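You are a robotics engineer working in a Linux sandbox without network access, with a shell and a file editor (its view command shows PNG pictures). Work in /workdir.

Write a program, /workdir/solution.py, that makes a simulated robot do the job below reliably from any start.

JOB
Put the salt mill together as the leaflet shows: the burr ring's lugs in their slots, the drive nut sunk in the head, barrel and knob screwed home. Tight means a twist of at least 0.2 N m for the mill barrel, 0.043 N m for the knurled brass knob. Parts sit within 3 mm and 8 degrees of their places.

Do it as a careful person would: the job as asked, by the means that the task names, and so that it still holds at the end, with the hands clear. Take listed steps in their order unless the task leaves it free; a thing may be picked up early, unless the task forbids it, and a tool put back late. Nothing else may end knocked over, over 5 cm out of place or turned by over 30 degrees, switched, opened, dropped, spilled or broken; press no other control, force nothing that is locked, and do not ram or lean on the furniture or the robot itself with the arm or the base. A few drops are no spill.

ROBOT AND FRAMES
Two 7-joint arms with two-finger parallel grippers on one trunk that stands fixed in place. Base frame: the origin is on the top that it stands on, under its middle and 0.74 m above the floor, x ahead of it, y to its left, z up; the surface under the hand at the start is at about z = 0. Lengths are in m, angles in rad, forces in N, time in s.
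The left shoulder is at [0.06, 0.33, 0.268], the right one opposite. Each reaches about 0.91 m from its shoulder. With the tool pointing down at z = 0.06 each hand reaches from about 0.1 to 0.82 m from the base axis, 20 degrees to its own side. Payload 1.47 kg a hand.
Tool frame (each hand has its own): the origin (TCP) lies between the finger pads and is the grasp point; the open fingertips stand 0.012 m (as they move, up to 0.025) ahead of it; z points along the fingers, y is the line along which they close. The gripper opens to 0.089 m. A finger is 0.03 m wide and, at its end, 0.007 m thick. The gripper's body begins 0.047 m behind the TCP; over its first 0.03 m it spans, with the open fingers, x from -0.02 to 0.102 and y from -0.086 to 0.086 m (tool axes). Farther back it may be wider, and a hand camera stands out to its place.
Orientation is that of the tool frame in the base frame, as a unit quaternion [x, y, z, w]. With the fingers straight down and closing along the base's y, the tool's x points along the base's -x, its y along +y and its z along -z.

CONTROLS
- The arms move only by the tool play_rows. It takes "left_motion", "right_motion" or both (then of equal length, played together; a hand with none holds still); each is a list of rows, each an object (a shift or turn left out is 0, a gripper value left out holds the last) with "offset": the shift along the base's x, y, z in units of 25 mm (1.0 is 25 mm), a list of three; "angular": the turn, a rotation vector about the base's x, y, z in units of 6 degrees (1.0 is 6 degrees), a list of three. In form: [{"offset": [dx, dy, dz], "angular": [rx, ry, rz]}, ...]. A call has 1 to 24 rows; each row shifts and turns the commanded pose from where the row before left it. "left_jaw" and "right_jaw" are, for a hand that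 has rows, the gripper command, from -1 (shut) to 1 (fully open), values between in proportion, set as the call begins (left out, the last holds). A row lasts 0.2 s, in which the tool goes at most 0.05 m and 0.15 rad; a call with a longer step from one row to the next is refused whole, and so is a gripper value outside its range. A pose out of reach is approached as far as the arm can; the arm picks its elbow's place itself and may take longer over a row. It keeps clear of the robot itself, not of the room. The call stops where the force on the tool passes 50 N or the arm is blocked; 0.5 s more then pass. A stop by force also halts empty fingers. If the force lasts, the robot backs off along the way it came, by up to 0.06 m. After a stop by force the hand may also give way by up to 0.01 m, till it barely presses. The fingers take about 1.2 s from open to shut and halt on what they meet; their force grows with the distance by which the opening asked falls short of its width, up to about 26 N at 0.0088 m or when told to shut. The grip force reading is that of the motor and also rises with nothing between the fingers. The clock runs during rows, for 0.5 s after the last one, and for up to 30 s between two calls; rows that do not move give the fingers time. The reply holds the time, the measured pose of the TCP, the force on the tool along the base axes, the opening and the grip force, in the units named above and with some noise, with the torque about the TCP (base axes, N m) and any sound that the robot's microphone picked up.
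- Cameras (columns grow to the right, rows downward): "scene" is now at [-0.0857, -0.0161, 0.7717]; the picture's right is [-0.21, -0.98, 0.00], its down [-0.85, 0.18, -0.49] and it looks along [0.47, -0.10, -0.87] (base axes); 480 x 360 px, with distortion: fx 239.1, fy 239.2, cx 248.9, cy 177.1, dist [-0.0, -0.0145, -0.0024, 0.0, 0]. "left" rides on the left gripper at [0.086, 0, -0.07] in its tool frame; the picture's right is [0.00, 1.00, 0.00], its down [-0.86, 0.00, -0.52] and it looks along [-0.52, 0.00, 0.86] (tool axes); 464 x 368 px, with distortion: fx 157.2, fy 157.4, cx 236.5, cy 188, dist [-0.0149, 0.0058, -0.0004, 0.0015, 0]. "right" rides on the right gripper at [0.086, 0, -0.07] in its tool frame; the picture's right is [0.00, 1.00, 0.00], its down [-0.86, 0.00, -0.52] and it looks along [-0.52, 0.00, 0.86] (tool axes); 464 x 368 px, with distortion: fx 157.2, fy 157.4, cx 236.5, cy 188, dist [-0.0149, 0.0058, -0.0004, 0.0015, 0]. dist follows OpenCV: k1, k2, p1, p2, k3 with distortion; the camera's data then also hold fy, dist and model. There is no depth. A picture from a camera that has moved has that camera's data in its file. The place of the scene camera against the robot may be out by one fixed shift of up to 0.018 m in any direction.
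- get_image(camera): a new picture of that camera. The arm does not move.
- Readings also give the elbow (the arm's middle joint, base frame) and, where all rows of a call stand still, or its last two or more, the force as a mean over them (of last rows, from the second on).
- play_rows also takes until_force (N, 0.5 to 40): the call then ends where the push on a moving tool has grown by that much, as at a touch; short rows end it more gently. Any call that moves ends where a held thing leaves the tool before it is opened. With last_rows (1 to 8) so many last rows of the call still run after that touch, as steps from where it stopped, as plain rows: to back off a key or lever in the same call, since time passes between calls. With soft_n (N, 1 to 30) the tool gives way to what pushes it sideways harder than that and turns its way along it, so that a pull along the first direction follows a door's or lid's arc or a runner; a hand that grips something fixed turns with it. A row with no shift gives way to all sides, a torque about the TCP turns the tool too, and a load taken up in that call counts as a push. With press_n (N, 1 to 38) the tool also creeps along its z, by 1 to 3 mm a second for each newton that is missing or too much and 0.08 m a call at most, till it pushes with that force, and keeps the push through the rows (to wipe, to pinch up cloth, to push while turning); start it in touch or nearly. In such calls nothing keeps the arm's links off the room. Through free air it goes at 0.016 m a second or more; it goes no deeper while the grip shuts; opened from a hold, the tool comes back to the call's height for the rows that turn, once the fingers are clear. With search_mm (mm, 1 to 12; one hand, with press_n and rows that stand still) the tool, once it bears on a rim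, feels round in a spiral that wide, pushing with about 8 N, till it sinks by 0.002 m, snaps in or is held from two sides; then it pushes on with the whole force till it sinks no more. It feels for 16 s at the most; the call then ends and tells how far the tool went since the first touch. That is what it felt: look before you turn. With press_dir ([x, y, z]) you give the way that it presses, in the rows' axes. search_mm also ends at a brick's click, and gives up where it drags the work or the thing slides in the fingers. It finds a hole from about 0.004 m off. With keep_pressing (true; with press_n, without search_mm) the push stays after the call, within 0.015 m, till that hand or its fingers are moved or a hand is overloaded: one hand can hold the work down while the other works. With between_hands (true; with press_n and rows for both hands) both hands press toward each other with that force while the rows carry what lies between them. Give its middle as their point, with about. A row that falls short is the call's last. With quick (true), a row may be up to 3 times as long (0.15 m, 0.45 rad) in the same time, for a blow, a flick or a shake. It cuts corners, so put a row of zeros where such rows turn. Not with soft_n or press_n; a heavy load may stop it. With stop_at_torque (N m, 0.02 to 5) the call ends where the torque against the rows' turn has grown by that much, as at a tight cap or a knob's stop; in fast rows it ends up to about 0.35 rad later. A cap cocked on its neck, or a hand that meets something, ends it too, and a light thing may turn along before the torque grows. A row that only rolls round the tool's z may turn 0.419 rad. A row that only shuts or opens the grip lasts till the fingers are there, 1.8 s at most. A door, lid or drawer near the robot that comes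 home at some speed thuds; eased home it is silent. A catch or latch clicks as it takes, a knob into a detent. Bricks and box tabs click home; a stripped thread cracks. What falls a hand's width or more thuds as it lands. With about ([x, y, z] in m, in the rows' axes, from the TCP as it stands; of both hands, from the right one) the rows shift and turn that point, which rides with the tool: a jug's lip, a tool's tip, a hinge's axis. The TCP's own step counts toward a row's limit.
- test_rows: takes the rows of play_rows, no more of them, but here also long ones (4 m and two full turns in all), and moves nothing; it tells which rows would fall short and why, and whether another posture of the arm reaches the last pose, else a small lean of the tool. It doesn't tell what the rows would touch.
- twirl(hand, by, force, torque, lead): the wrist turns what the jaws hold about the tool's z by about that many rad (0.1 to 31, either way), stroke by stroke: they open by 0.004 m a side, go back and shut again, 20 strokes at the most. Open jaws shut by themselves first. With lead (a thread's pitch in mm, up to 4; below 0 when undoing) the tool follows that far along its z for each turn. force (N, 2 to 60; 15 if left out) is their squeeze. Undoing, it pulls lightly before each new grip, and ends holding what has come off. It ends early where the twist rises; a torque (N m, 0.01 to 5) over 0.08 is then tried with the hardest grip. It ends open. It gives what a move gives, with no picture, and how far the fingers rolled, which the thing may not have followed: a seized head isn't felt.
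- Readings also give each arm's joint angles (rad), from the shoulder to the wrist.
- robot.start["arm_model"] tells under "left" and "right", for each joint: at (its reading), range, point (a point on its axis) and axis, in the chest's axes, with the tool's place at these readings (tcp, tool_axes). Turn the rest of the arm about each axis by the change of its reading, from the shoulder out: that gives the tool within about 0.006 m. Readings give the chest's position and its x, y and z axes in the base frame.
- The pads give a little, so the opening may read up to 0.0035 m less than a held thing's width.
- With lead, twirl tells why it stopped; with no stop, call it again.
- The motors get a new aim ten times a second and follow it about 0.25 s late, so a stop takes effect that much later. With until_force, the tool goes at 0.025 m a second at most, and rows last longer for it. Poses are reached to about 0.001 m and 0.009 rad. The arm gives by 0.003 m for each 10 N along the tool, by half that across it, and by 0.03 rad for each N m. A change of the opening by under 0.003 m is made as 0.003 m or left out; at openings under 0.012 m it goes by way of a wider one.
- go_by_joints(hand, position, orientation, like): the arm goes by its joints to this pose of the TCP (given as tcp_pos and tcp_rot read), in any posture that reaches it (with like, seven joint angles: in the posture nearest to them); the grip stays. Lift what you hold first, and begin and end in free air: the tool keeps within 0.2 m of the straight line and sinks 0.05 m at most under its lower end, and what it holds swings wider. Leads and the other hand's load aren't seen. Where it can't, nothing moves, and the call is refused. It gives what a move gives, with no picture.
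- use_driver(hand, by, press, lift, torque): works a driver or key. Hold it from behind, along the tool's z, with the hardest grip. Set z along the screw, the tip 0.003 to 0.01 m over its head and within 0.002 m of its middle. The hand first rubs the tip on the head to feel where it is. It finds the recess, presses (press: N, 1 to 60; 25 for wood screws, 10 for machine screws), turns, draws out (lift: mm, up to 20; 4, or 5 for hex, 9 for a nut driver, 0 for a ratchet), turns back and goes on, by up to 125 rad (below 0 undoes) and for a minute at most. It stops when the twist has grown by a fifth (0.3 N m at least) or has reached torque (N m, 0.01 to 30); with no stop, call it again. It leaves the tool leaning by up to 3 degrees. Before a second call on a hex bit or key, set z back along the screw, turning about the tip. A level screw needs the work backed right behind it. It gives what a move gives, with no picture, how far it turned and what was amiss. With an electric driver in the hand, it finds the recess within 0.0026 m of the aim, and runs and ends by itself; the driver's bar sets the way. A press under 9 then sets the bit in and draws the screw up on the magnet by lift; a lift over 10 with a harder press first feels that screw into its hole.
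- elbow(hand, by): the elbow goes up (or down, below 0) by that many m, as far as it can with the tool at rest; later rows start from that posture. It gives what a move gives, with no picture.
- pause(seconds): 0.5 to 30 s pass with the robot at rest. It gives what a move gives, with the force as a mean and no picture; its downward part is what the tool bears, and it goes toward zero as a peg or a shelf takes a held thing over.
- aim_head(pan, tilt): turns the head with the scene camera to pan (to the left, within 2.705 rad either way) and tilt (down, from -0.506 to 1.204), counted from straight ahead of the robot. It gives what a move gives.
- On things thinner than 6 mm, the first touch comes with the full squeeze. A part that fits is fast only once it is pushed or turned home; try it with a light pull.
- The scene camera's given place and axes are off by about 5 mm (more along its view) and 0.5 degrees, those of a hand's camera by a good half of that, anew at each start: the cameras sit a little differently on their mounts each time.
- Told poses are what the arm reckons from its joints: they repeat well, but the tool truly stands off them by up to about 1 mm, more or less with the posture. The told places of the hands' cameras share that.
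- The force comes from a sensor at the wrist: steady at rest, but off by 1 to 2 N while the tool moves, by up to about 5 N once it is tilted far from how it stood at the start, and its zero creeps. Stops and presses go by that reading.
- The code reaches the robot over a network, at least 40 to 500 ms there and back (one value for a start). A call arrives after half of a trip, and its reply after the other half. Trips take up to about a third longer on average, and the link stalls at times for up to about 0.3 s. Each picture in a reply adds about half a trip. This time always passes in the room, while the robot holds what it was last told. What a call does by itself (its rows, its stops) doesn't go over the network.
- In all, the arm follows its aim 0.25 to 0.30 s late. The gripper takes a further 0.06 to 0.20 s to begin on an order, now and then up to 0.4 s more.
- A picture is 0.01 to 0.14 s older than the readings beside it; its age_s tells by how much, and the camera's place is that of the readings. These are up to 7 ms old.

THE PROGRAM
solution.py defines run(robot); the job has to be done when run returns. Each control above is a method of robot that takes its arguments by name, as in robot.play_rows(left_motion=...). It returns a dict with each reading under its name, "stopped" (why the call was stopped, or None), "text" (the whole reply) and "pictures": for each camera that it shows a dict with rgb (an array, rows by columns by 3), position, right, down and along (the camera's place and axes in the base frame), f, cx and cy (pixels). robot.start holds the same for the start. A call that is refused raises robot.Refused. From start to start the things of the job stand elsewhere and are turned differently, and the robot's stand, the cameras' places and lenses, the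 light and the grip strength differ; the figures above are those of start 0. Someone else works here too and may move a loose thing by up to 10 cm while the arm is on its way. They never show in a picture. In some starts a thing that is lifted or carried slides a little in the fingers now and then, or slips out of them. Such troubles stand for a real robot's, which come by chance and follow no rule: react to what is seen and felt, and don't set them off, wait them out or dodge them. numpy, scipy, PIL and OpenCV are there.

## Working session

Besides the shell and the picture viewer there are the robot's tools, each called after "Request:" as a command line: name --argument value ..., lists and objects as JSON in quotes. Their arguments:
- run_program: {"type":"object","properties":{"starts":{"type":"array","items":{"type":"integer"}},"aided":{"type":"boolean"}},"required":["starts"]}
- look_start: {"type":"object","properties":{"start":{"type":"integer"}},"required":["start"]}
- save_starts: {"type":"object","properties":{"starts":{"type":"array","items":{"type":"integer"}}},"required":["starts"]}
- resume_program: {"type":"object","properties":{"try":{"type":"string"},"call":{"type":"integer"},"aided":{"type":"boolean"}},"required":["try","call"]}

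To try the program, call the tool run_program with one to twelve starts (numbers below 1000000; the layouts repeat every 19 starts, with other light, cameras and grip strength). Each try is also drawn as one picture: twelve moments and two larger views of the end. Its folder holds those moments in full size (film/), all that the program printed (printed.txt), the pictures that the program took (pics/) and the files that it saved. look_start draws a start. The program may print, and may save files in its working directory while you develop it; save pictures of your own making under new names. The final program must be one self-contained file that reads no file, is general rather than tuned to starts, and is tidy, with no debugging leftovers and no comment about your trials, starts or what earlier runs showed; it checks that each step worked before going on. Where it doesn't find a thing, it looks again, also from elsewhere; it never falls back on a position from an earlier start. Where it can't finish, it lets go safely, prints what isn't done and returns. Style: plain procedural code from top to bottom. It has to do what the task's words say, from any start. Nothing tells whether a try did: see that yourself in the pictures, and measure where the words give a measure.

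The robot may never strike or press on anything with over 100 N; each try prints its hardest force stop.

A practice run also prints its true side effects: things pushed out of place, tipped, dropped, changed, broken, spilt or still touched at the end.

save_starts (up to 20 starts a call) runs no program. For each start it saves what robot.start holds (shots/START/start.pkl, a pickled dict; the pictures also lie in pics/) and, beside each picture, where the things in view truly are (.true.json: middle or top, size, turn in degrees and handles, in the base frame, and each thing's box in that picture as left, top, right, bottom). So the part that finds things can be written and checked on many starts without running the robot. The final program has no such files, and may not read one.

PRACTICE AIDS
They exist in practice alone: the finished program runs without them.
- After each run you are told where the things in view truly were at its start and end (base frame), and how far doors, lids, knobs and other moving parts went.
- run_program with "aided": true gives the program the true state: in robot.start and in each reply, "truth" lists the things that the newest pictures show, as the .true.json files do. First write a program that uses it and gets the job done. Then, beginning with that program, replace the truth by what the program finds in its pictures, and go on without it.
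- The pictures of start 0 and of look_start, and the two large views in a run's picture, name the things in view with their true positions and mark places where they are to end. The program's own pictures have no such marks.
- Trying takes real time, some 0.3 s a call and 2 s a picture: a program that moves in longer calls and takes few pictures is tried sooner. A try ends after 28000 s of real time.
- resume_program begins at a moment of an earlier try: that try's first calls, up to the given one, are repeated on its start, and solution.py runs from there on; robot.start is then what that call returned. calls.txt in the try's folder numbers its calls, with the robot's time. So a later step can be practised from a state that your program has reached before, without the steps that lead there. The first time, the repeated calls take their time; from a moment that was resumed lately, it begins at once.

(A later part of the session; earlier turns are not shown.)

```bash
cd /workdir; cat src/a_head.py src/p_parts.py src/b_robot.py src/c_vision.py
```

```text
"""Assembles the salt mill in the leaflet's order.

The right hand finds the parts with its camera, sets the foot on a free spot and builds on it.
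The left hand fetches what the right one cannot reach and holds the head while the knob is tightened.
Lengths are in m and angles in degrees unless said otherwise; joint angles are in rad.
"""
import cv2
import numpy as np
from scipy import ndimage, optimize
from scipy.spatial.transform import Rotation

MM = 0.001
UP = np.array([0.0, 0.0, 1.0])
LEVEL = np.eye(3)[:2]
HANDS = ('left', 'right')
S = {}  # all that is known about the robot and the table


# ---------------------------------------------------------------- geometry

def turned(vector):
    """The rotation matrix of a rotation vector in rad."""
    return cv2.Rodrigues(np.asarray(vector, float))[0]


def turn_of(R):
    return Rotation.from_matrix(R).as_rotvec()


def about_z(angle):
    return turned(UP * np.radians(angle))


def tool(yaw, tilt=0.0):
    """Tool axes: fingers down, leaning by tilt toward the camera's side, then turned by yaw."""
    return about_z(yaw) @ np.diag([-1.0, 1.0, -1.0]) @ turned([0, -np.radians(tilt), 0])


def leaning(direction, lean):
    """The axes of a part whose top leans over toward this direction."""
    return about_z(direction) @ turned([0, np.radians(lean), 0])


def yaw_of(R):
    return np.degrees(np.arctan2(-R[0, 1], R[1, 1]))


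def heading(v):
    return np.degrees(np.arctan2(v[1], v[0]))


def wrapped(angle, period=360):
    return (angle + period / 2) % period - period / 2


def at_height(p, z):
    return np.array([p[0], p[1], z])


def norm(v):
    return np.linalg.norm(v, axis=-1)


def finger_end(width):
    """How far the fingers end ahead of the TCP at this opening."""
    return np.sqrt(0.055 ** 2 - (width / 2 - 0.009) ** 2) - 0.030


# ---------------------------------------------------------------- the parts, in the leaflet's order

STEPS = ['foot', 'spindle', 'spring', 'ring', 'barrel', 'screwing of the barrel', 'band', 'bush', 'head', 'nut',
         'knob', 'screwing of the knob']

# Half cross-sections as (radius, height) in mm.
PROFILE = {name: np.array(points) * MM for name, points in {
    'foot': [(0, 0), (29, 0), (29, 18), (20.5, 18), (20.5, 30), (17.7, 30), (17.7, 14), (10.7, 14), (10.7, 4), (0, 4)],
    'spindle': [(0, 0), (9.8, 0), (9.8, 9), (5.5, 24), (2.6, 24), (2.6, 161), (1.5, 163), (0, 163)],
    'spring': [(4.4, 0), (6, 0), (6, 24), (4.4, 24)],
    'ring': [(10.5, 0), (16.3, 0), (16.3, 28), (6.8, 28), (6.8, 14)],
    'barrel': [(22, 0), (28.6, 0), (28.6, 12), (25.3, 35), (25.1, 62), (27.3, 80), (27.2, 85), (22.2, 85), (22.2, 97),
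               (15.3, 97), (15.3, 30)],
    'band': [(22.9, 0), (27.3, 0), (27.3, 8), (22.9, 8)],
    'bush': [(4, 0), (14.7, 0), (14.7, 8), (17.9, 8), (17.9, 18), (4, 18)],
    'head': [(23, 0), (27.5, 0), (29.2, 8), (29, 18), (25.5, 28), (19, 37), (10.3, 37), (10.3, 31), (4, 31),
             (4, 14), (23, 14)],
    'nut': [(3, 0), (10, 0), (10, 14), (3, 14)],
    'knob': [(2.3, 0), (7.8, 0), (10.6, 5), (10.6, 12), (9.3, 16), (5, 20), (0, 20), (0, 11), (2.3, 11)],
}.items()}
RADIUS = {name: points[:, 0].max() for name, points in PROFILE.items()}
HEIGHT = {name: points[:, 1].max() for name, points in PROFILE.items()}

# Height of each part's underside in the finished mill.
SEAT = {'foot': 0.0, 'spindle': 0.004, 'spring': 0.028, 'ring': 0.014, 'barrel': 0.018, 'band': 0.103,
        'bush': 0.107, 'head': 0.111, 'nut': 0.142, 'knob': 0.156}

# How far above its seat a part may stop when it is lowered, before it is turned.
SLACK = {'spindle': 0.005, 'spring': 0.012, 'ring': 0.018, 'barrel': 0.007, 'band': 0.004, 'bush': 0.004,
         'head': 0.0022, 'nut': 0.013, 'knob': 0.008}
BARREL_TORQUE, KNOB_TORQUE = 0.26, 0.075  # N m, with a margin over what counts as tight
EMPTY, BARE_ROD = 0.0025, 0.0075  # shut fingers that are closer than this hold nothing, or only the spindle
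DROP_FITS = ('spindle', 'spring', 'band', 'bush', 'head')  # these need no turning
FULL_STROKE = 285  # what the wrist can turn in one go
SLANT = 38  # the tool's tilt with which the spindle passes the palm while a part is lowered to the foot

# Width where a part is gripped, and the height of the fingers' ends on it.
GRIP = {'foot': (0.058, 0.004), 'spindle': (0.005, 0.100), 'spring': (0.0115, 0.011), 'ring': (0.032, 0.0195),
        'barrel': (0.043, 0.087), 'band': (0.054, 0.002), 'bush': (0.035, 0.0095), 'head': (0.057, 0.004),
        'nut': (0.019, 0.0075), 'knob': (0.0206, 0.004)}

# The leans at which each part can rest on the table.
LEANS = {'foot': (0, 90, 125, 180), 'spindle': (90, 93), 'spring': (0, 90), 'ring': (0, 90, 180),
         'barrel': (0, 92, 180), 'band': (0, 90), 'bush': (0, 61, 90, 180), 'head': (0, 84, 116, 180),
         'nut': (0, 90), 'knob': (0, 88, 132, 180)}
HALF_WAY = {'head': 116, 'spindle': 93}  # leans, other than 90, at which a part is laid down so that it stays
PLATE, SADDLES = 0.007, 0.0172  # how far the plate of the spindle's rest, and its saddles, raise a part

# Width and height of the place where a part that has fallen over is gripped.
BELLY = {'foot': (0.058, 0.013), 'spindle': (0.005, 0.100), 'spring': (0.0115, 0.020), 'ring': (0.032, 0.026),
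         'barrel': (0.050, 0.052), 'band': (0.053, 0.004), 'bush': (0.035, 0.015), 'head': (0.056, 0.015),
         'nut': (0.021, 0.010), 'knob': (0.0206, 0.012)}

# The same for gripping it from any side, only to get it out of a tight place.
ANYHOW = {name: (min(np.hypot(2 * RADIUS[name], HEIGHT[name]), 0.072), HEIGHT[name] / 2) for name in PROFILE}
ANYHOW['spindle'] = 0.02, 0.06
LONG = ('spindle', 'spring', 'barrel')  # these line up with the fingers as they shut

# Straight edges that show how a part is turned: the angle after which they repeat, and their ends in mm.
MARKS = {'ring': (180, [((17, 3.5, 14), (20.5, 3.5, 14)), ((20.5, 3.5, 14), (20.5, 0, 14))]),
         'nut': (60, [((9.5, 0, 14), (9.5, 5.3, 14))])}
NUT_FLAT = [((-9.5, 0, 0), (-9.5, 5.5, 0)), ((-9.5, 5.5, 0), (-9.5, 5.5, 7)), ((-9.5, 5.5, 7), (-9.5, 5.5, 14)),
            ((-9.5, 5.5, 14), (-9.5, 0, 14))]  # all that shows of a nut on its side; the other faces mirror the table


def lowest_point(name, axes):
    """How far a part with these axes reaches below the middle of its underside."""
    return (PROFILE[name] @ [norm(axes[:2, 2]), -axes[2, 2]]).max()


# ---------------------------------------------------------------- the arms

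def call(control, **arguments):
    reply = getattr(S['robot'], control)(**arguments)
    if 'right_tcp_pos' in reply:
        S['now'] = reply
    return reply


def pose(hand='right'):
    return np.array(S['now'][hand + '_tcp_pos']), Rotation.from_quat(S['now'][hand + '_tcp_rot']).as_matrix()


def joints(hand='right'):
    return np.array(S['now'][hand + '_joint angles'])


def stand(hand='right'):
    """Where the arm stands on the table."""
    return at_height(S['arm'][hand]['point'][0], 0)


def forward(hand, q):
    """The TCP, the tool axes, and each joint's point and axis for these joint angles."""
    arm = S['arm'][hand]
    R, shift, points, axes = np.eye(3), np.array(S['now']['chest position']), [], []
    for point, axis, change in zip(arm['point'], arm['axis'], q - arm['at']):
        points.append(R @ point + shift)
        axes.append(R @ axis)
        R = R @ turned(axis * change)
        shift = points[-1] - R @ point
    return R @ arm['tcp'] + shift, R @ arm['tool_axes'].T, np.array(points), np.array(axes)


def inverse(hand, p, R, near=None):
    """Joint angles for a pose, with the elbow upright and some room to the limits; None if there are none."""
    arm = S['arm'][hand]
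    side = np.sign(arm['axis'][0][2])
    bearing = heading(p - 0.2 * R[:, 2] - arm['point'][0])
    q = near
    if q is None:
        q = np.radians([side * bearing, 0, 0, 115, 0, 70, side * wrapped(bearing - yaw_of(R) + 180)])
    for _ in range(30):
        tcp, axes, points, pins = forward(hand, q)
        error = np.r_[p - tcp, 0.2 * turn_of(R @ axes.T)]
        if norm(error) < 0.3 * MM:
            return q
        J = np.c_[np.cross(pins, tcp - points), 0.2 * pins].T * [1, 1, 0, 1, 1, 1, 1]
        step = J.T @ np.linalg.solve(J @ J.T + 1e-4 * np.eye(6), error)
        q = np.clip(q + step / max(1, abs(step).max() / 0.4), arm['range'][:, 0] + 0.03, arm['range'][:, 1] - 0.03)
    return None


def rows_through(poses):
    return [{'offset': list((b[0] - a[0]) / 0.025), 'angular': list(np.degrees(turn_of(b[1] @ a[1].T)) / 6)}
            for a, b in zip(poses, poses[1:])]


def follow(path, hand='right', **stops):
    """Moves through a list of poses. True if one of the asked-for stops ended it; any other stop is an error."""
    for first in range(0, len(path), 24):
        poses, width = [S['aim'][hand]] + path[first:first + 24], opening(hand)
        reply = call('play_rows', **{hand + '_motion': rows_through(poses)}, **stops)
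        why = reply['stopped'] or ('a pose is out of reach' if 'out of reach' in reply['text'] else '')
        if S['held'][hand] and opening(hand) < BARE_ROD < width:
            why = 'the part has slipped out'
        S['aim'][hand] = pose(hand) if why else poses[-1]
        if "row's line" in why:
            start, way = poses[0][0], poses[-1][0] - poses[0][0]
            S['aim'][hand] = start + way * ((pose(hand)[0] - start) @ way) / (way @ way), poses[-1][1]
        if 'asked' in why:
            return True
        if why:
            raise RuntimeError(why)
    return False


def straight(start, goal, step=0.045):
    way, turn = goal[0] - start[0], turn_of(goal[1] @ start[1].T)
    count = int(max(norm(way) / step, norm(turn) / 0.14)) + 1
    return [(start[0] + way * k / count, turned(turn * k / count) @ start[1]) for k in range(1, count + 1)]


def move_to(p, hand='right', step=0.045, **stops):
    return follow(straight(S['aim'][hand], (p, S['aim'][hand][1]), step), hand, **stops)


def move_by(way, hand='right', step=0.02, **stops):
    return move_to(S['aim'][hand][0] + way, hand, step, **stops)


def twist(angle, step, sink=0.0, centre=None, **stops):
    """Turns the right hand clockwise, seen from above, about an upright axis, sinking as it goes."""
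    p, R = S['aim']['right']
    centre = p if centre is None else centre
    shares = np.linspace(0, 1, int(abs(angle) / step) + 2)[1:]
    return follow([(centre + about_z(-angle * k) @ (p - centre) - sink * k * UP, about_z(-angle * k) @ R)
                   for k in shares], **stops)


def set_jaws(width, hand='right'):
    call('play_rows', **{hand + '_motion': [{}], hand + '_jaw': float(np.clip(width / 0.0445 - 1, -1, 1))})


def opening(hand='right'):
    return S['now'][hand + '_width']


def force(hand='right'):
    return np.array(S['now'][hand + '_wrist_force'])


def tested(path, hand):
    """What the robot says about its reach along a path."""
    return call('test_rows', **{hand + '_motion': rows_through([S['aim'][hand]] + path)})['text']


# ---------------------------------------------------------------- pictures

CAMERA = np.array([0.086, 0.0, -0.07])


def take_view(hand='right'):
    call('pause', seconds=0.5)
    return view_of(call('get_image', camera=hand)['pictures'][hand], hand)


def view_of(picture, hand):
    """A hand camera's picture with its colour measures, its edges and the pixels that the gripper leaves free."""
    tcp, R = pose(hand)
    view = dict(picture, hand=hand, position=tcp + R @ CAMERA)
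    rgb = picture['rgb'].astype(np.float32)
    r, g, b = np.moveaxis(np.log(cv2.GaussianBlur(rgb, (0, 0), 0.7) + 8), 2, 0)
    colour = np.dstack([g, r - b, r - g - 0.4 * (r - b)])
    gap = opening(hand) / 2
    end = finger_end(2 * gap)
    free = np.ones(r.shape, np.float32)
    free[int(project(view, tcp + R @ [0.026, 0, -0.042])[1]):] = 0
    for side in (-1, 1):
        for shape in ([(-1, 3), (11, 3), (-1, -45), (18, -45)], [(-1, -35), (26, -35), (50, -60), (0, -62)]):
            corners = [(x, side * (gap + y * MM), end + z * MM) for y, z in shape for x in (-0.018, 0.018)]
            cv2.fillConvexPoly(free, cv2.convexHull(project(view, tcp + corners @ R.T).astype(np.int32)), 0)
    view.update(colour=colour, free=free)
    sharp = cv2.GaussianBlur(rgb @ np.float32([[0.33, 1, 1], [0.33, 0, -1.3], [0.33, -1.3, 0]]) / 130, (0, 0), 0.7)
    view['slope'] = [cv2.Scharr(sharp, -1, 1 - k, k, scale=1 / 32) for k in (0, 1)]
    return view


def camera(view):
    """The camera's place and axes, corrected by what is known about its mount."""
    axes, mount = np.c_[view['right'], view['down'], view['along']], S['mount'][view['hand']]
    return view['position'] + axes @ mount[:3], axes @ turned(mount[3:])


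def project(view, points):
    eye, axes = camera(view)
    local = (points - eye) @ axes
    x, y = (np.clip(local[..., k] / np.maximum(local[..., 2], MM), -2.5, 2.5) for k in (0, 1))
    k1, k2, p1, p2, k3 = view['dist']
    rr = x * x + y * y
    gain = 1 + rr * (k1 + rr * (k2 + rr * k3))
    return np.stack([view['cx'] + view['f'] * (x * gain + 2 * p1 * x * y + p2 * (rr + 2 * x * x)),
                     view['cy'] + view['fy'] * (y * gain + 2 * p2 * x * y + p1 * (rr + 2 * y * y))], -1)


def sample(image, pixels, how=cv2.INTER_LINEAR):
    """The image at a two-dimensional array of pixel positions; zero outside it."""
    return cv2.remap(image, pixels.astype(np.float32), None, how)


def straight_edges(edges, base, axes):
    """Points on straight edges and on their mirror images, with the edges' directions there."""
    edges = np.vstack([edges, np.multiply(edges, [1, -1, 1])]) * MM @ axes.T
    runs = edges[:, 1] - edges[:, 0]
    points = np.vstack([edges[:, 0] + k * runs for k in np.linspace(0.1, 0.9, 5)])
    return base + points, np.tile(runs / norm(runs)[:, None], (5, 1))


def outline(name, base, axes, eye):
    """Points on the edges of a part that can be seen from the eye, with the edges' directions there."""
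    if name == 'nut' and abs(axes[2, 2]) < 0.3:
        return straight_edges(NUT_FLAT, base, axes)
    profile = PROFILE[name]
    eye = (eye - base) @ axes
    sides = np.roll(profile, -1, 0) - profile
    normal = sides[:, ::-1] * [1, -1] / norm(sides)[:, None]
    points, tangents = [], []
    for i, (r, z) in enumerate(profile):
        a = np.linspace(0, 2 * np.pi, int(r / (0.3 * MM)), endpoint=False)
        rim = np.c_[np.cos(a), np.sin(a), 0 * a]
        before, after = (n[0] * (rim @ eye - r) + n[1] * (eye[2] - z) > 0 for n in normal[[i - 1, i]])
        if normal[i - 1] @ sides[i] < 0:
            rim = rim[(before | after) if normal[i - 1] @ normal[i] < 0.4 else (before != after)]
            points.append(r * rim + z * UP)
            tangents.append(np.cross(UP, rim))
        reach = r * normal[i, 0] - normal[i, 1] * (eye[2] - z)
        if abs(reach) < normal[i, 0] * norm(eye[:2]):
            along = profile[i] + np.arange(MM, norm(sides[i]), 2 * MM)[:, None] * sides[i] / norm(sides[i])
            for sign in (-1, 1):
                a = np.arctan2(eye[1], eye[0]) + sign * np.arccos(reach / normal[i, 0] / norm(eye[:2]))
                plane = np.array([[np.cos(a), np.sin(a), 0], UP])
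                points.append(along @ plane)
                tangents.append(np.tile(sides[i] @ plane / norm(sides[i]), (len(along), 1)))
    points, tangents = np.vstack(points), np.vstack(tangents)
    solid = cv2.fillPoly(np.zeros((700, 130), np.uint8), [np.round(profile * 4000).astype(np.int32) + [0, 2]], 1)
    rays = points[:, None] + ((eye - points) / norm(eye - points)[:, None])[:, None] * np.arange(1, 90)[:, None] * MM
    cells = np.dstack([norm(rays[..., :2]), rays[..., 2]]) * 4000 + [0, 2]
    seen = ~sample(cv2.erode(solid, None), cells, cv2.INTER_NEAREST).any(1)
    return base + points[seen] @ axes.T, tangents[seen] @ axes.T


def edge_support(view, points, tangents, shifts):
    """For each shift of an outline, whole or point by point, how well edges in the picture follow it, from 0 to 1."""
    along = project(view, points + MM * tangents) - project(view, points)
    pixels = project(view, points + shifts.reshape(len(shifts), -1, 3))
    weight = norm(along) * sample(view['free'], project(view, points)[None])[0]
    along /= norm(along)[:, None] + 1e-9
    gx, gy = (sample(slope, pixels, cv2.INTER_CUBIC) for slope in view['slope'])
    across = norm(gx * along[:, 1:] - gy * along[:, :1])
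    strength = np.maximum(across - norm(gx * along[:, :1] + gy * along[:, 1:]), 0)
    return strength / (strength + 0.08) @ weight / (weight.sum() + 5)


def lattice(reach, count, ways=LEVEL):
    steps = np.linspace(-reach, reach, count)
    return np.dstack(np.meshgrid(steps, steps)).reshape(-1, 2) @ np.array(ways)


def fit(views, name, base, axes, reach, ways=LEVEL):
    """Shifts a part along two directions till its outline lies on the pictures' edges; also tells how well it does."""
    for shifts in lattice(reach, 2 * round(reach / MM) + 1, ways), lattice(0.6 * MM, 5, ways):
        support = np.mean([edge_support(view, *outline(name, base, axes, camera(view)[0]), shifts)
                           for view in views], 0)
        base = base + shifts[support.argmax()]
    return base, support.max()


def fit_freely(views, name, base, way):
    """Nudges both ends of a long part till its outline lies on the pictures' edges. Gives the support and the pose."""
    ends = np.array([base, base + HEIGHT[name] * way])
    nudges = np.indices([3] * 5).reshape(5, -1).T[:, [[0, 1, 4], [2, 3, 4]]] - 1
    for reach in (4, 3, 2, 2, 1, 1, 0.5, 0):
        way = ends[1] - ends[0]
        axes = leaning(heading(way), heading([way[2], norm(way[:2])]))
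        moves, support = reach * MM * nudges @ axes.T, 0
        for view in views:
            points, tangents = outline(name, ends[0], axes, camera(view)[0])
            share = (points - ends[0]) @ way / (way @ way)
            support += edge_support(view, points, tangents, np.c_[1 - share, share] @ moves) / len(views)
        ends += moves[support.argmax()]
    return support.max(), (ends[0], axes)


def fit_turn(view, name, base):
    """How an upright part is turned, by its lugs or flats."""
    period, edges = MARKS[name]
    edges = np.vstack([edges @ about_z(a).T for a in range(0, 360, period)])
    support = [edge_support(view, *straight_edges(edges, base, about_z(a)), np.zeros((1, 3))) for a in range(period)]
    return about_z(np.argmax(support))


def in_view(view, middle, size):
    box = middle + size * np.vstack([np.eye(3), -np.eye(3)])
    return sample(view['free'], project(view, box)[None]).min() > 0.5


def calibrate(views, places, reach):
    """Finds the camera's true seat on its mount: the one with which all views agree on where the parts stand."""
    hand, names, sightings = views[0]['hand'], list(places), []
    for view in views:
        for k, name in enumerate(names):
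            middle, size = places[name] + HEIGHT[name] / 2 * UP, max(RADIUS[name], HEIGHT[name] / 2)
            if in_view(view, middle, size) and norm((middle - view['position'])[:2]) < 0.25:
                base, _ = fit([view], name, places[name], np.eye(3), reach)
                z = outline(name, base, np.eye(3), view['position'])[0][:, 2].mean()
                sightings.append((view, k, z, project(view, base + z * UP)))

    def misfit(x):
        S['mount'][hand] = x[:6]
        errors = [project(view, np.r_[x[6 + 2 * k:8 + 2 * k], z]) - pixel for view, k, z, pixel in sightings]
        return np.r_[np.ravel(errors), x[:3] / 0.01, x[3:6] / 0.015]

    first = np.r_[S['mount'][hand], np.ravel([places[name][:2] for name in names])]
    best = optimize.least_squares(misfit, first, loss='cauchy', f_scale=0.7, x_scale=MM)
    S['mount'][hand] = best.x[:6]
    return {name: np.r_[best.x[6 + 2 * k:8 + 2 * k], 0] for k, name in enumerate(names)}
```

```bash
cd /workdir; cat src/d_find.py; cat dev/off.py dev/debug.py dev/build.sh dev/ed.py; ls runs/022_start80 runs/022_start80/pics | head -60; cat runs/022_start80/printed.txt
```

```text
# ---------------------------------------------------------------- finding things

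CELL = 2 * MM
GRID = np.dstack(np.meshgrid(np.arange(-0.04, 0.72, CELL), np.arange(-0.76, 0.44, CELL), [0.0], indexing='ij'))
MAP = GRID[::3, ::3]
LEAFLET_SLOPE = 2.0  # leaflets lean back, away from the robot

# Each part's material, the heights at which it is looked for, and its inner and outer radius there, all in mm.
LOOK = {'head': ('brown', [22], 0, 27), 'barrel': ('brown', [8, 28, 48], 0, 24), 'foot': ('brass', [18], 0, 28),
        'band': ('brass', [6], 22, 26), 'ring': ('white', [26], 7, 16), 'bush': ('dark', [16], 0, 17),
        'knob': ('brass', [13], 0, 9.5), 'spindle': ('white', [21], 0, 9), 'nut': ('steel', [15], 0, 9),
        'spring': ('steel', [9], 0, 5.5)}

# A fallen part whose outline has less support than this may be propped up on something.
PLAIN = {'foot': 0.38, 'ring': 0.48, 'barrel': 0.34, 'band': 0.42, 'bush': 0.42, 'head': 0.27, 'nut': 0.42,
         'knob': 0.36}


def table_colour(views):
    patch = GRID[90:230:3, 230:450:3]
    return np.median(np.vstack([sample(v['colour'], project(v, patch))[sample(v['free'], project(v, patch)) > 0.99]
                                for v in views]), 0)


def likeness(view, material):
    """For each pixel, from 0 to 1, how much it looks like the material, judged against the table's wood."""
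    light, warm, red = np.moveaxis(view['colour'] - S['wood'], 2, 0)
    grey = [-warm / 0.4, 3 - abs(red) / 0.04]
    terms = {'brass': [warm / 0.16, -red / 0.04, 4 + red / 0.04], 'brown': [red / 0.06, 5 - red / 0.04, -light / 0.3],
             'white': grey + [light / 0.3], 'dark': grey + [-light / 0.35], 'steel': grey + [2.5 + light / 0.3],
             'grey': grey, 'wood': [3 - abs(warm) / 0.1, 3 - abs(red - 0.007) / 0.016]}
    return np.clip(np.min(terms[material], 0), 0, 1).astype(np.float32)


def find_slots(view, base):
    """How the foot is turned: its two slots are darker gaps in the bright top of its collar."""
    pixels = project(view, np.array([[base + about_z(a) @ [0.0193, 0, HEIGHT['foot']] for a in range(360)]]))
    light = ndimage.uniform_filter1d(sample(view['colour'], pixels)[0, :, 0], 5, mode='wrap')
    brass = ndimage.minimum_filter1d(sample(likeness(view, 'brass'), pixels)[0], 13, mode='wrap') > 0.3
    brighter = np.tanh((np.roll(light, -4) - np.roll(light, 4)) / 0.3) * brass
    return about_z((np.roll(brighter, -15) - np.roll(brighter, 15)).reshape(2, 180).sum(0).argmax())


def layer(views, material, z):
    """The views' mean likeness to a material over the table at one height: only what is at that height is sharp."""
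    total, weights = 0, 0.02
    for view in views:
        pixels = project(view, GRID + z * UP)
        weight = sample(view['free'], pixels) * (0.3 / norm(GRID - view['position'])) ** 4
        total, weights = total + weight * sample(likeness(view, material), pixels), weights + weight
    return (total / weights).astype(np.float32)


def spread(image, mask):
    return cv2.filter2D(image, -1, (mask / mask.sum()).astype(np.float32))


def raised(name):
    return SEAT[name] if name in S['done'] else 0.0


def round_scores(views, name, floor):
    """For each place on the table, how much it looks as if this part stood there at this height."""
    material, heights, inner, outer = LOOK[name]
    x, y = np.mgrid[-20:21, -20:21] * CELL / MM
    r = np.hypot(x, y)
    rim = abs(r - max(outer + 7, 17)) < 4
    image = np.prod([layer(views, material, z * MM + floor) for z in heights], 0)
    beside = [spread(image, rim & (abs(wrapped(heading([x, y]) - a)) < 9)) for a in range(0, 360, 12)]
    return spread(image, (r >= inner) & (r <= outer)) - (np.mean if outer > 20 else np.max)(beside, 0)


def resting(name, spot, direction, lean):
    """The pose of a part that rests with its thick part on a spot."""
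    axes = leaning(direction, lean)
    base = spot - axes[:, 2] * (0.011 if name == 'spindle' else HEIGHT[name] / 2)
    return at_height(base, spot[2] + lowest_point(name, axes)), axes


def ways_to_rest(name, spot):
    """The leans that a part may have near a spot, each with the height of what it rests on."""
    if name in S['done']:
        return [(0, SEAT[name])]
    if name == 'spindle':
        return [(90, SADDLES), (93, 0)]
    on_plate = name in S['fallen'] and 'plate' in S['at'] and norm(posts('plate')[:, :2] - spot[:2]).min() < 0.02
    return [(lean, z) for lean in LEANS[name] for z in ([0, PLATE] if on_plate else [0])]


def filled(views, name, poses, shifts):
    """For each pose and shift, the share of a part's shape that the views show in its colour."""
    profile = PROFILE[name]
    skin = [(r, 0, z) for a, b in zip(profile, profile[1:]) if b[1] > a[1]
            for r, z in np.linspace(a, b, int(norm(b - a) / 0.008) + 2)]
    skin = np.vstack([skin @ about_z(a) for a in range(0, 360, 45)]) * [0.9, 0.9, 1]
    images = [likeness(view, 'steel' if name == 'spindle' else LOOK[name][0]) for view in views]
    return np.array([np.mean([sample(image, project(view, base + skin @ axes.T + shifts[:, None]))
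                              for image, view in zip(images, views)], (0, 2)) for base, axes in poses])


def rough_poses(views, name, spot, lean):
    """The spots and directions at which a part with this lean best fills its colour."""
    count = 1 if lean % 180 == 0 else max(round(HEIGHT[name] / MM), 24)
    shifts = lattice(0.024 if name == 'barrel' else max(RADIUS[name] / 3, 0.006), 7)
    shares = filled(views, name, [resting(name, spot, 360 * k / count, lean) for k in range(count)], shifts)
    best = shares.max(1)
    peaks = np.flatnonzero(best == ndimage.maximum_filter1d(best, count // 8 + 1 if count > 24 else 1, mode='wrap'))
    return [(spot + shifts[shares[k].argmax()], 360 * k / count) for k in peaks if best[k] >= 0.7 * best.max()]


def best_pose(views, name, spot, ways):
    """Of these ways in which a part can rest near a spot, the one that the views bear out best."""
    def tried(spot, direction, lean, reach):
        base, axes = resting(name, spot, direction, lean)
        found, support = fit(views, name, base, axes, reach)
        if name == 'spring':  # its coils give no clean outline
            support *= 0.5 + filled(views, name, [(found, axes)], np.zeros((1, 3))).item()
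        elif lean and name not in S['fallen'] or lean not in LEANS[name]:
            support *= 0.85
        return support, direction, lean, tuple(spot + found - base)

    results = sorted(tried(*rough, lean, max(RADIUS[name] / 4, 0.003))
                     for lean, z in ways for rough in rough_poses(views, name, at_height(spot, z), lean))
    for step in np.array([1, 0.5, 0.25]) * min(0.3 / HEIGHT[name], 8):
        for _, direction, lean, spot in results[-4:]:
            if lean % 180:
                results += [tried(spot, direction + change, lean, 0.002) for change in (-step, step)]
            if lean not in LEANS[name]:
                results += [tried(spot, direction, lean + change, 0.002) for change in (-step, step)]
        results.sort()
    dbg('poses', name, results)
    support, direction, lean, spot = results[-1]
    return support, resting(name, np.array(spot), direction, lean)


def fallen_spindle(views, spot):
    """Fits a spindle that may lie across anything: first its cone near the spot, then the way its rod points."""
    def likest(material, width, shapes):
        alike, seen = 0, 0.5
        for view in views:
            broad = np.ones([round(width * view['f'] / norm(spot - view['position']))] * 2)
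            pixels = project(view, shapes)
            alike += sample(cv2.morphologyEx(likeness(view, material), cv2.MORPH_TOPHAT, broad) * view['free'], pixels)
            seen += sample(view['free'], pixels)
        return (alike / seen).mean(1).argmax()

    cones = np.vstack([at_height(spot, z) + lattice(0.016, 17) for z in np.arange(0.008, 0.046, 0.002)])
    cone = cones[likest('white', 0.035, cones[:, None] + 0.008 * np.vstack([np.eye(3), -np.eye(3)]))]
    ways = np.array([leaning(0, lean)[:, 2] for lean in np.arange(0, 112, 1.5)])
    ways = np.vstack([ways @ about_z(a) for a in np.arange(0, 360, 1.5)])
    way = ways[likest('steel', 0.014, cone + ways[:, None] * np.linspace(0.03, 0.15, 13)[:, None])]
    fits = [fit_freely(views, 'spindle', cone - 0.01 * rod, rod) for rod in (way, UP)]  # upright, it mirrors the wood
    return max(fits, key=lambda fitted: fitted[0])


def covered(names, margin):
    """The places on the table that lie under these known things."""
    places = np.zeros(GRID.shape[:2], np.uint8)
    for x, y, radius, _ in (post for name in names for post in posts(name)):
        row, column = np.round(([x, y] - GRID[0, 0, :2]) / CELL)
        cv2.circle(places, (int(column), int(row)), round((radius + margin) / CELL), 1, -1)
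    return places > 0


def recognise(views, name, count, where='on the free table', ways=None):
    """The pose in which the nearest few of these views show a part, away from the other known things, or None."""
    astray = name == 'spindle' and name in S['fallen']
    scores = np.max([round_scores(views, name, z) for z in ([-0.007, 0.007, 0.021] if astray else [raised(name)])], 0)
    own = 'mill' if name in S['done'] else name
    if where == 'at its place':
        scores = (scores + 0.25) * covered([own], 0.025)
    elif name in S['fallen']:  # what looked like it from the start is something else
        scores -= np.maximum(round_scores(S['first views'], name, 0), 0) * ~S['first places']
    if where == 'on the free table':
        scores *= np.kron(ndimage.maximum_filter(S['heights'], 3) == 0, np.ones((3, 3)))[:len(GRID)]
    may_bear_it = {own, 'plate', 'saddles', RADIUS[name] < 0.02 and 'band', name == 'spindle' and 'mill'}
    scores[covered(set(S['at']) - may_bear_it, 3 * MM)] = 0
    best, found = 0.09 if name == 'spring' or name in S['fallen'] and where != 'at its place' else 0.14, None
    for _ in range(4):
        spot, score = GRID.reshape(-1, 3)[scores.argmax()], scores.max()
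        if score < 0.15 or best > 0.35 or found and where == 'at its place':
            break
        scores[norm(GRID - spot) < max(0.02, 1.5 * RADIUS[name])] = 0
        near = sorted((view for view in views if in_view(view, at_height(spot, raised(name) + 0.02), 0.015)),
                      key=lambda view: norm(view['position'] - spot))
        if near:
            if astray:
                support, placed = fallen_spindle(near[:5], spot)
            else:
                support, placed = best_pose(near[:count], name, spot, ways or ways_to_rest(name, spot))
            if support < PLAIN.get(name, 0) and score > 0.25 and name in S['fallen'] - set(S['done']):
                aslant = best_pose(near[:count], name, spot, [(lean, 0) for lean in range(15, 170, 10)])
                support, placed = aslant if aslant[0] > support else (support, placed)
            dbg('cand', name, spot, score, support, placed)
            if support * score ** 0.6 > best:
                best, found = support * score ** 0.6, placed
    return found


def height_map(views):
    """An upper bound on the height of what stands at each place: rays that end on bare wood pass only free air."""
    bare = []
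    for view in views:
        wood = ndimage.binary_opening((likeness(view, 'wood') * view['free']) > 0.3, iterations=2)
        labels, _ = ndimage.label(wood)
        bare.append(np.uint8(wood & (np.bincount(labels.ravel())[labels] > 3000)))
    solid = np.array([np.all([sample(mask, project(view, MAP + z * UP), cv2.INTER_NEAREST) == 0
                              for view, mask in zip(views, bare)], 0) for z in np.arange(0.002, 0.28, 0.01)])
    solid[:2] |= solid[2]
    heights = 0.01 * solid.cumprod(0).sum(0)
    leaflets = ndimage.binary_dilation(ndimage.binary_opening(heights > 0, np.ones((1, 40))), iterations=5)
    leaflets &= (MAP[..., 0] > 0.42) & (heights > 0)
    return np.where(leaflets, np.minimum(heights, LEAFLET_SLOPE * 3 * CELL * leaflets.cumsum(0)), heights)
import sys; sys.path.insert(0,'/workdir/dev')
from data import *
import time,os
for f in ('a_head','p_parts','b_robot','c_vision','d_find','e_plan','f_steps'): exec(compile(open(f'/workdir/src/{f}.py').read(),f,'exec'))
def views_of(s):
    S['mount']={h:np.zeros(6) for h in HANDS}; V=[]
    D=[]
    for r in replies(s): S['now']=r; V.append(view_of(r['pictures']['right'],'right')); p,R=pose(); D.append(r['pictures']['right']['position']-p-R@[.086,0,-.07]); V[-1]['position']=r['pictures']['right']['position']
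    for v in V: v['position']=v['position']-np.mean(D,0)
    return V
def truth(s,n): return at_height(TR[s%19][n]['centre'],0)
def overlay(v,n,b,A=np.eye(3),size=200,half=None):
    P,T=outline(n,b,A,camera(v)[0]); uv=project(v,P); c=(uv.min(0)+uv.max(0))/2; h=half or np.ptp(uv,axis=0).max()*.6+4; k=size/2/h
    im=cv2.warpAffine(v['rgb'],np.array([[k,0,size/2-k*c[0]],[0,k,size/2-k*c[1]]]),(size,size),flags=cv2.INTER_CUBIC)
    for u in ((uv-c)*k+size/2).round().astype(int):
        if 0<=u.min() and u.max()<size: im[u[1],u[0]]=(0,255,255)
    return im
def dbg(*a): pass
def old():
    if 'rest' in S.get('at',{}): S['at']['plate']=S['at']['saddles']=S['at'].pop('rest')
def lv(f):
    r=pickle.load(open(f,'rb')); S['now']=r; S.update({k:v for k,v in r['S'].items() if v is not None}); old(); h=list(r['pictures'])[0]; v=view_of(r['pictures'][h],h); v['T']=r['T']; return v
def crop(v,c,size=150,r=.04):
    u=project(v,np.array(c)); h=r*157/norm(c-v['position'])*1.15; k=size/2/h
    return cv2.warpAffine(v['rgb'],np.array([[k,0,size/2-k*u[0]],[0,k,size/2-k*u[1]]]),(size,size),flags=cv2.INTER_CUBIC)
def cases(runs):
    for d in runs:
        fs=sorted(glob.glob(d+'/*closeups.pkl'))
        for l in open(d+'/log.txt'):
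            if l.startswith('CLOSE'):
                _,n,k=l.split()[:3]; g=[f for f in fs if 0<int(f.split('/')[-1][:4])-int(k)<25][:3]
                if len(g)==3: yield d,n,g
def shots(run,kinds=('look_closely','take')):
    """(name, kind, file) for upright parts under the hand"""
    for f in sorted(glob.glob(f'/workdir/runs/{run}/0*.pkl')):
        k=f.split('/')[-1][:-4].split('_',2)[2]
        if k in kinds:
            v=lv(f); p=pose(v['hand'])[0] if k=='take' else v['position']
            n=min([n for n in PROFILE if n in v['T']],key=lambda n:norm(p[:2]-v['T'][n]['centre'][:2]))
            if v['T'][n]['tilt']==0 and norm(p[:2]-v['T'][n]['centre'][:2])<.02 and n not in S['done']: yield n,k,v
def state(run,pick=-1):
    """loads the real state at a picture of a run; also stores the height map for the mock"""
    st=pickle.load(open('/workdir/shots/0/start.pkl','rb')); fs=sorted(glob.glob(f'/workdir/runs/{run}/*.pkl'))
    S['arm']={h:{k:np.array(v,float) for k,v in st['arm_model'][h].items()} for h in HANDS}
    V=S['first views']=[lv(f) for f in fs[:12]]; lv([f for f in fs if 'overview' not in f][0]); S['heights']=height_map(V); H=S['heights'].copy(); S['first places']=covered(S['at'],.01); update_map()
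    v=lv(fs[pick] if isinstance(pick,int) else [f for f in fs if pick in f][0]); S['fallen']=set(); return v,H
def tilt_of(R): return round(np.degrees(np.arctan2(-R[2,0],-R[2,2])))

# ================= development only
import pickle,time,traceback
np.set_printoptions(precision=2,suppress=True,linewidth=250,legacy='1.25')
LOG=open('log.txt','w'); D={'n':0,'T':{}}
def log(*a): print(*a,file=LOG,flush=True)
_call=call
def call(control,**a):
    import sys
    f=sys._getframe(1); st=[]
    while f and f.f_code.co_name!='run': st.append(f.f_code.co_name); f=f.f_back
    st=[x for x in st[::-1] if x not in('call','do_step','follow','move_to','take_view','<listcomp>','dbg')]
    try: r=_call(control,**a)
    except Exception as e: log('REFUSED',control,'/'.join(st),e); raise
    D['n']+=1
    for t in r.get('truth') or []:
        if t['name'] not in('ball knob','pin rest'): D['T'][t['name'].split()[-1]]=t
    h=a.get('hand') or ('left' if 'left_motion' in a else 'right')
    if control=='get_image':
        keep={k:S.get(k) for k in('at','done','held','mount','wood','fallen')}
        pickle.dump({**S['now'],**r,'S':keep,'T':dict(D['T'])},open('%04d_%d_%s.pkl'%(D['n'],len([x for x in S['done'] if x in PROFILE]),st[-2] if st[-1:]==['look_down'] else st[-1] if st else 'x'),'wb'))
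    elif control=='test_rows':
        if 'every row' not in r['text']: log(' ',D['n'],'test',r['text'][:200].replace('\n',' '))
    elif control!='pause':
        p,R=pose(h); x=[l[:140] for l in r['text'].split('\n') if not l.startswith(('left_','right_','time','chest','head pan','right joints','left joints','truth','stops so'))]
        x=['TOUCH' if 'as much as was asked' in l else l for l in x]
        log(' ',D['n'],'t%.0f'%r['time'],h[0],'/'.join(st[-3:]),np.round(p*1000,1),'y%.0f t%.0f'%(yaw_of(R),np.degrees(np.arctan2(-R[2,0],-R[2,2]))),'F',*r[h+'_wrist_force'],'Mz',r[h+'_moment'][2],'w%.1f'%(opening(h)*1000),'q3 %.1f q7 %.1f'%tuple(joints(h)[[2,6]]),'up%.1f'%(above_seat()*1000) if S['held']['right'] else '',slid(h),*x)
    return r
def slid(h):
    if not S['held'][h] or S['held'][h][0] not in D['T']: D['sl']=None; return ''
    n=S['held'][h][0]; b,A=load(h); t=D['T'][n]; d=(np.array(t['centre'])-b-A[:,2]*HEIGHT[n]/2)@pose(h)[1]*1000; a=t['tilt']-np.degrees(np.arccos(min(1,A[2,2])))
    old,D['sl']=D.get('sl'),np.r_[d,a/1.5]
    return 'off(%.0f %.0f %.0f %.0f)'%(*d,a)
def tru(n):
    t=D['T'].get(n); return t and '(%.0f,%.0f y%.0f t%.0f z%.0f)'%(*np.array(t['centre'][:2])*1000,t['yaw'],t['tilt'],t['foot_top_z'][0]*1000)
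def lean(A): return np.degrees(np.arccos(np.clip(A[2,2],-1,1)))
def dbg(k,*a):
    try: dbg_(k,*a)
    except Exception: log('DBG',traceback.format_exc())
def dbg_(k,*a):
    if k=='poses': pass
    elif k=='cand':
        n,spot,sc,su,(b,A)=a; log('  cand',n,(b+A[:,2]*HEIGHT[n]/2)[:2]*1000,'lean %.0f sc %.2f su %.2f q %.2f'%(lean(A),sc,su,su*sc**.6),tru(n))
    elif k=='mill':
        c=S['at']['mill'][0]; n=[x for x in S['done'] if x in PROFILE][-1]; f,s=fit([a[1]],n,at_height(c,SEAT[n]),np.eye(3),.003)
        log('MILL',a[0],c[:2]*1000,'true',tru(a[0]),'|',n,(f-c)[:2]*1000,'%.2f'%s,tru(n),'spindle',tru('spindle'),'slots %.0f'%heading(S['at']['mill'][1][:,0]))
    elif k=='pre': log('PRE',a[0],(S['at'][a[0]][0]+S['at'][a[0]][1][:,2]*HEIGHT[a[0]]/2)*1000,'lean %.0f'%lean(S['at'][a[0]][1]),'yaw %.0f'%heading(S['at'][a[0]][1][:,0 if S['at'][a[0]][1][2,2]>.7 else 2]),'true',tru(a[0]),'oblique',(fit([a[1]],a[0],*S['at'][a[0]],.01)[0]-S['at'][a[0]][0])@pose(a[1]['hand'])[1]*1000,'%.2f %.2f'%a[2:])
    elif k=='over':
        b,A=load(); n=S['held']['right'][0]; m=[x for x in S['done'] if x in('foot','barrel','head')][-1]; c=S['at']['mill'][0]+SEAT[m]*UP; g,t=fit([a[0]],m,c,np.eye(3),.003)
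        log('OVER',n,b*1000,a[1]*1000,'%.2f'%a[2],'true',tru(n),'mill',in_view(a[0],c+.02*UP,.03),(g-c)@pose()[1]*1000,'%.2f'%t)
    elif k=='seated':
        log('SEATED',a[0],a[1]*1000,'%.2f'%a[2],tru(a[0]))
    elif k=='trouble': log('TROUBLE',S['done'][-1:],a[0])
    elif k=='fatal': log('FATAL',traceback.format_exc())
    else: log(k.upper(),*a)
_run=run
def run(robot):
    try: _run(robot)
    except Exception: log('CRASH',traceback.format_exc()); print('crash')
    log('END',*[n+str(tru(n)) for n in PROFILE])
T0=time.time(); _call2=call
def call(control,**a):
    if time.time()-T0>CAP: raise TimeoutError('cap')
    return _call2(control,**a)
CAP=75*60
#!/bin/sh
cd /workdir; cat src/a_head.py src/p_parts.py src/b_robot.py src/c_vision.py src/d_find.py src/e_plan.py src/f_steps.py > dev/main.py; cat dev/main.py dev/debug.py $1 > solution.py
class F:
    def __init__(s,f): s.f='/workdir/'+f; s.s=open(s.f).read()
    def __call__(s,a,b):
        assert s.s.count(a)==1,(s.s.count(a),a); s.s=s.s.replace(a,b); open(s.f,'w').write(s.s)
H,P,B,C,D,E,T=[F('src/%s.py'%n) for n in('a_head','p_parts','b_robot','c_vision','d_find','e_plan','f_steps')]
M=F('dev/mock.py'); G=F('dev/debug.py')
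runs/022_start80:
calls.txt
film
film.png
pics
printed.txt
solution.py

runs/022_start80/pics:
000_left.json
000_left.png
000_right.json
000_right.png
000_scene.json
000_scene.png
011_right.json
011_right.png
015_right.json
015_right.png
019_right.json
019_right.png
023_right.json
023_right.png
026_right.json
026_right.png
030_right.json
030_right.png
033_right.json
033_right.png
037_right.json
037_right.png
041_right.json
041_right.png
044_right.json
044_right.png
048_right.json
048_right.png
051_right.json
051_right.png
063_right.json
063_right.png
072_right.json
072_right.png
096_right.json
096_right.png
104_right.json
104_right.png
1094_right.json
1094_right.png
1101_right.json
1101_right.png
1114_right.json
1114_right.png
111_right.json
111_right.png
1124_right.json
1124_right.png
1134_right.json
1134_right.png
1145_right.json
barrel: the barrel sticks 7 mm above its seat
barrel: the barrel sticks 8 mm above its seat
barrel: the barrel sticks 8 mm above its seat
barrel: the barrel sticks 7 mm above its seat
barrel: the barrel sticks 7 mm above its seat
barrel: the barrel sticks 8 mm above its seat
barrel: the barrel sticks 8 mm above its seat
barrel: stopped in row 1 (right hand): the held thing left the tool; the commanded pose is now the measured one
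barrel: stopped (right hand): the held thing left the tool; the commanded pose is now the measured one
barrel: the barrel sticks 8 mm above its seat
Not done: barrel, screwing of the barrel, band, bush, head, nut, knob, screwing of the knob
```

```bash
cd /workdir; sed -n 1,260p runs/022_start80/calls.txt | cut -c1-150 | sed -n 150,235p; ls runs/022_start80/pics/*.png | xargs -n1 basename | sort -n | head -40 | tr '\n' ' '; cat runs/022_start80/pics/072_right.json
```

```text
150 161.2 s go_by_joints
151 161.3 s test_rows
152 162.7 s play_rows
153 162.7 s test_rows
154 163.8 s pause
155 163.8 s get_image
156 166.0 s play_rows
157 167.4 s play_rows
158 168.8 s play_rows
159 169.0 s test_rows
160 169.0 s test_rows
161 169.2 s test_rows
162 170.1 s play_rows
163 172.4 s go_by_joints
164 172.5 s test_rows
165 174.4 s play_rows
166 174.5 s test_rows
167 175.5 s pause
168 175.6 s get_image
169 181.8 s play_rows
170 187.2 s play_rows
171 192.6 s play_rows
172 194.5 s play_rows
173 195.7 s play_rows
174 196.9 s play_rows
175 197.9 s pause
176 198.0 s get_image
177 198.2 s test_rows
178 198.2 s test_rows
179 198.3 s test_rows
180 199.5 s play_rows
181 201.3 s go_by_joints
182 201.4 s test_rows
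183 202.8 s play_rows
184 202.8 s test_rows
185 203.9 s pause
186 203.9 s get_image
187 204.4 s test_rows
188 204.5 s test_rows
189 204.5 s test_rows
190 206.0 s play_rows
191 206.0 s test_rows
192 207.1 s pause
193 207.1 s get_image
194 209.0 s play_rows
195 209.0 s test_rows
196 209.1 s test_rows
197 209.1 s test_rows
198 210.9 s play_rows
199 210.9 s test_rows
200 212.0 s pause
201 212.1 s get_image
202 214.3 s play_rows
203 215.7 s play_rows
204 217.0 s play_rows
205 217.1 s test_rows
206 217.1 s test_rows
207 217.4 s test_rows
208 218.7 s play_rows
209 220.7 s go_by_joints
210 220.8 s test_rows
211 221.7 s play_rows
212 221.8 s test_rows
213 222.8 s pause
214 222.9 s get_image
215 228.3 s play_rows
216 233.7 s play_rows
217 239.1 s play_rows
218 240.9 s play_rows
219 241.7 s play_rows
220 243.3 s play_rows
221 244.8 s play_rows
222 246.1 s play_rows
223 247.2 s play_rows
224 248.3 s pause
225 248.3 s get_image
226 248.6 s test_rows
227 248.6 s test_rows
228 248.7 s test_rows
229 249.9 s play_rows
230 251.5 s go_by_joints
231 251.6 s test_rows
232 252.9 s play_rows
233 253.0 s test_rows
234 254.1 s pause
235 254.1 s get_image
000_left.png 000_right.png 000_scene.png 011_right.png 015_right.png 019_right.png 023_right.png 026_right.png 030_right.png 033_right.png 037_right.png 041_right.png 044_right.png 048_right.png 051_right.png 063_right.png 072_right.png 096_right.png 104_right.png 111_right.png 124_right.png 139_right.png 145_right.png 156_right.png 166_right.png 178_right.png 193_right.png 203_right.png 213_right.png 220_right.png 229_right.png 243_right.png 256_right.png 266_right.png 273_right.png 282_right.png 296_right.png 447_right.png 454_right.png 467_right.png {"position": [0.4057, 0.2634, 0.1348], "right": [0.8657, -0.5005, -0.0041], "down": [-0.4266,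 -0.742, 0.5172], "along": [-0.2619, -0.4459, -0.8559], "f": 157.2, "cx": 236.5, "cy": 188.0, "fy": 157.4, "dist": [-0.0149, 0.0058, -0.0004, 0.0015, 0], "model": "radial", "age_s": 0.04}
```

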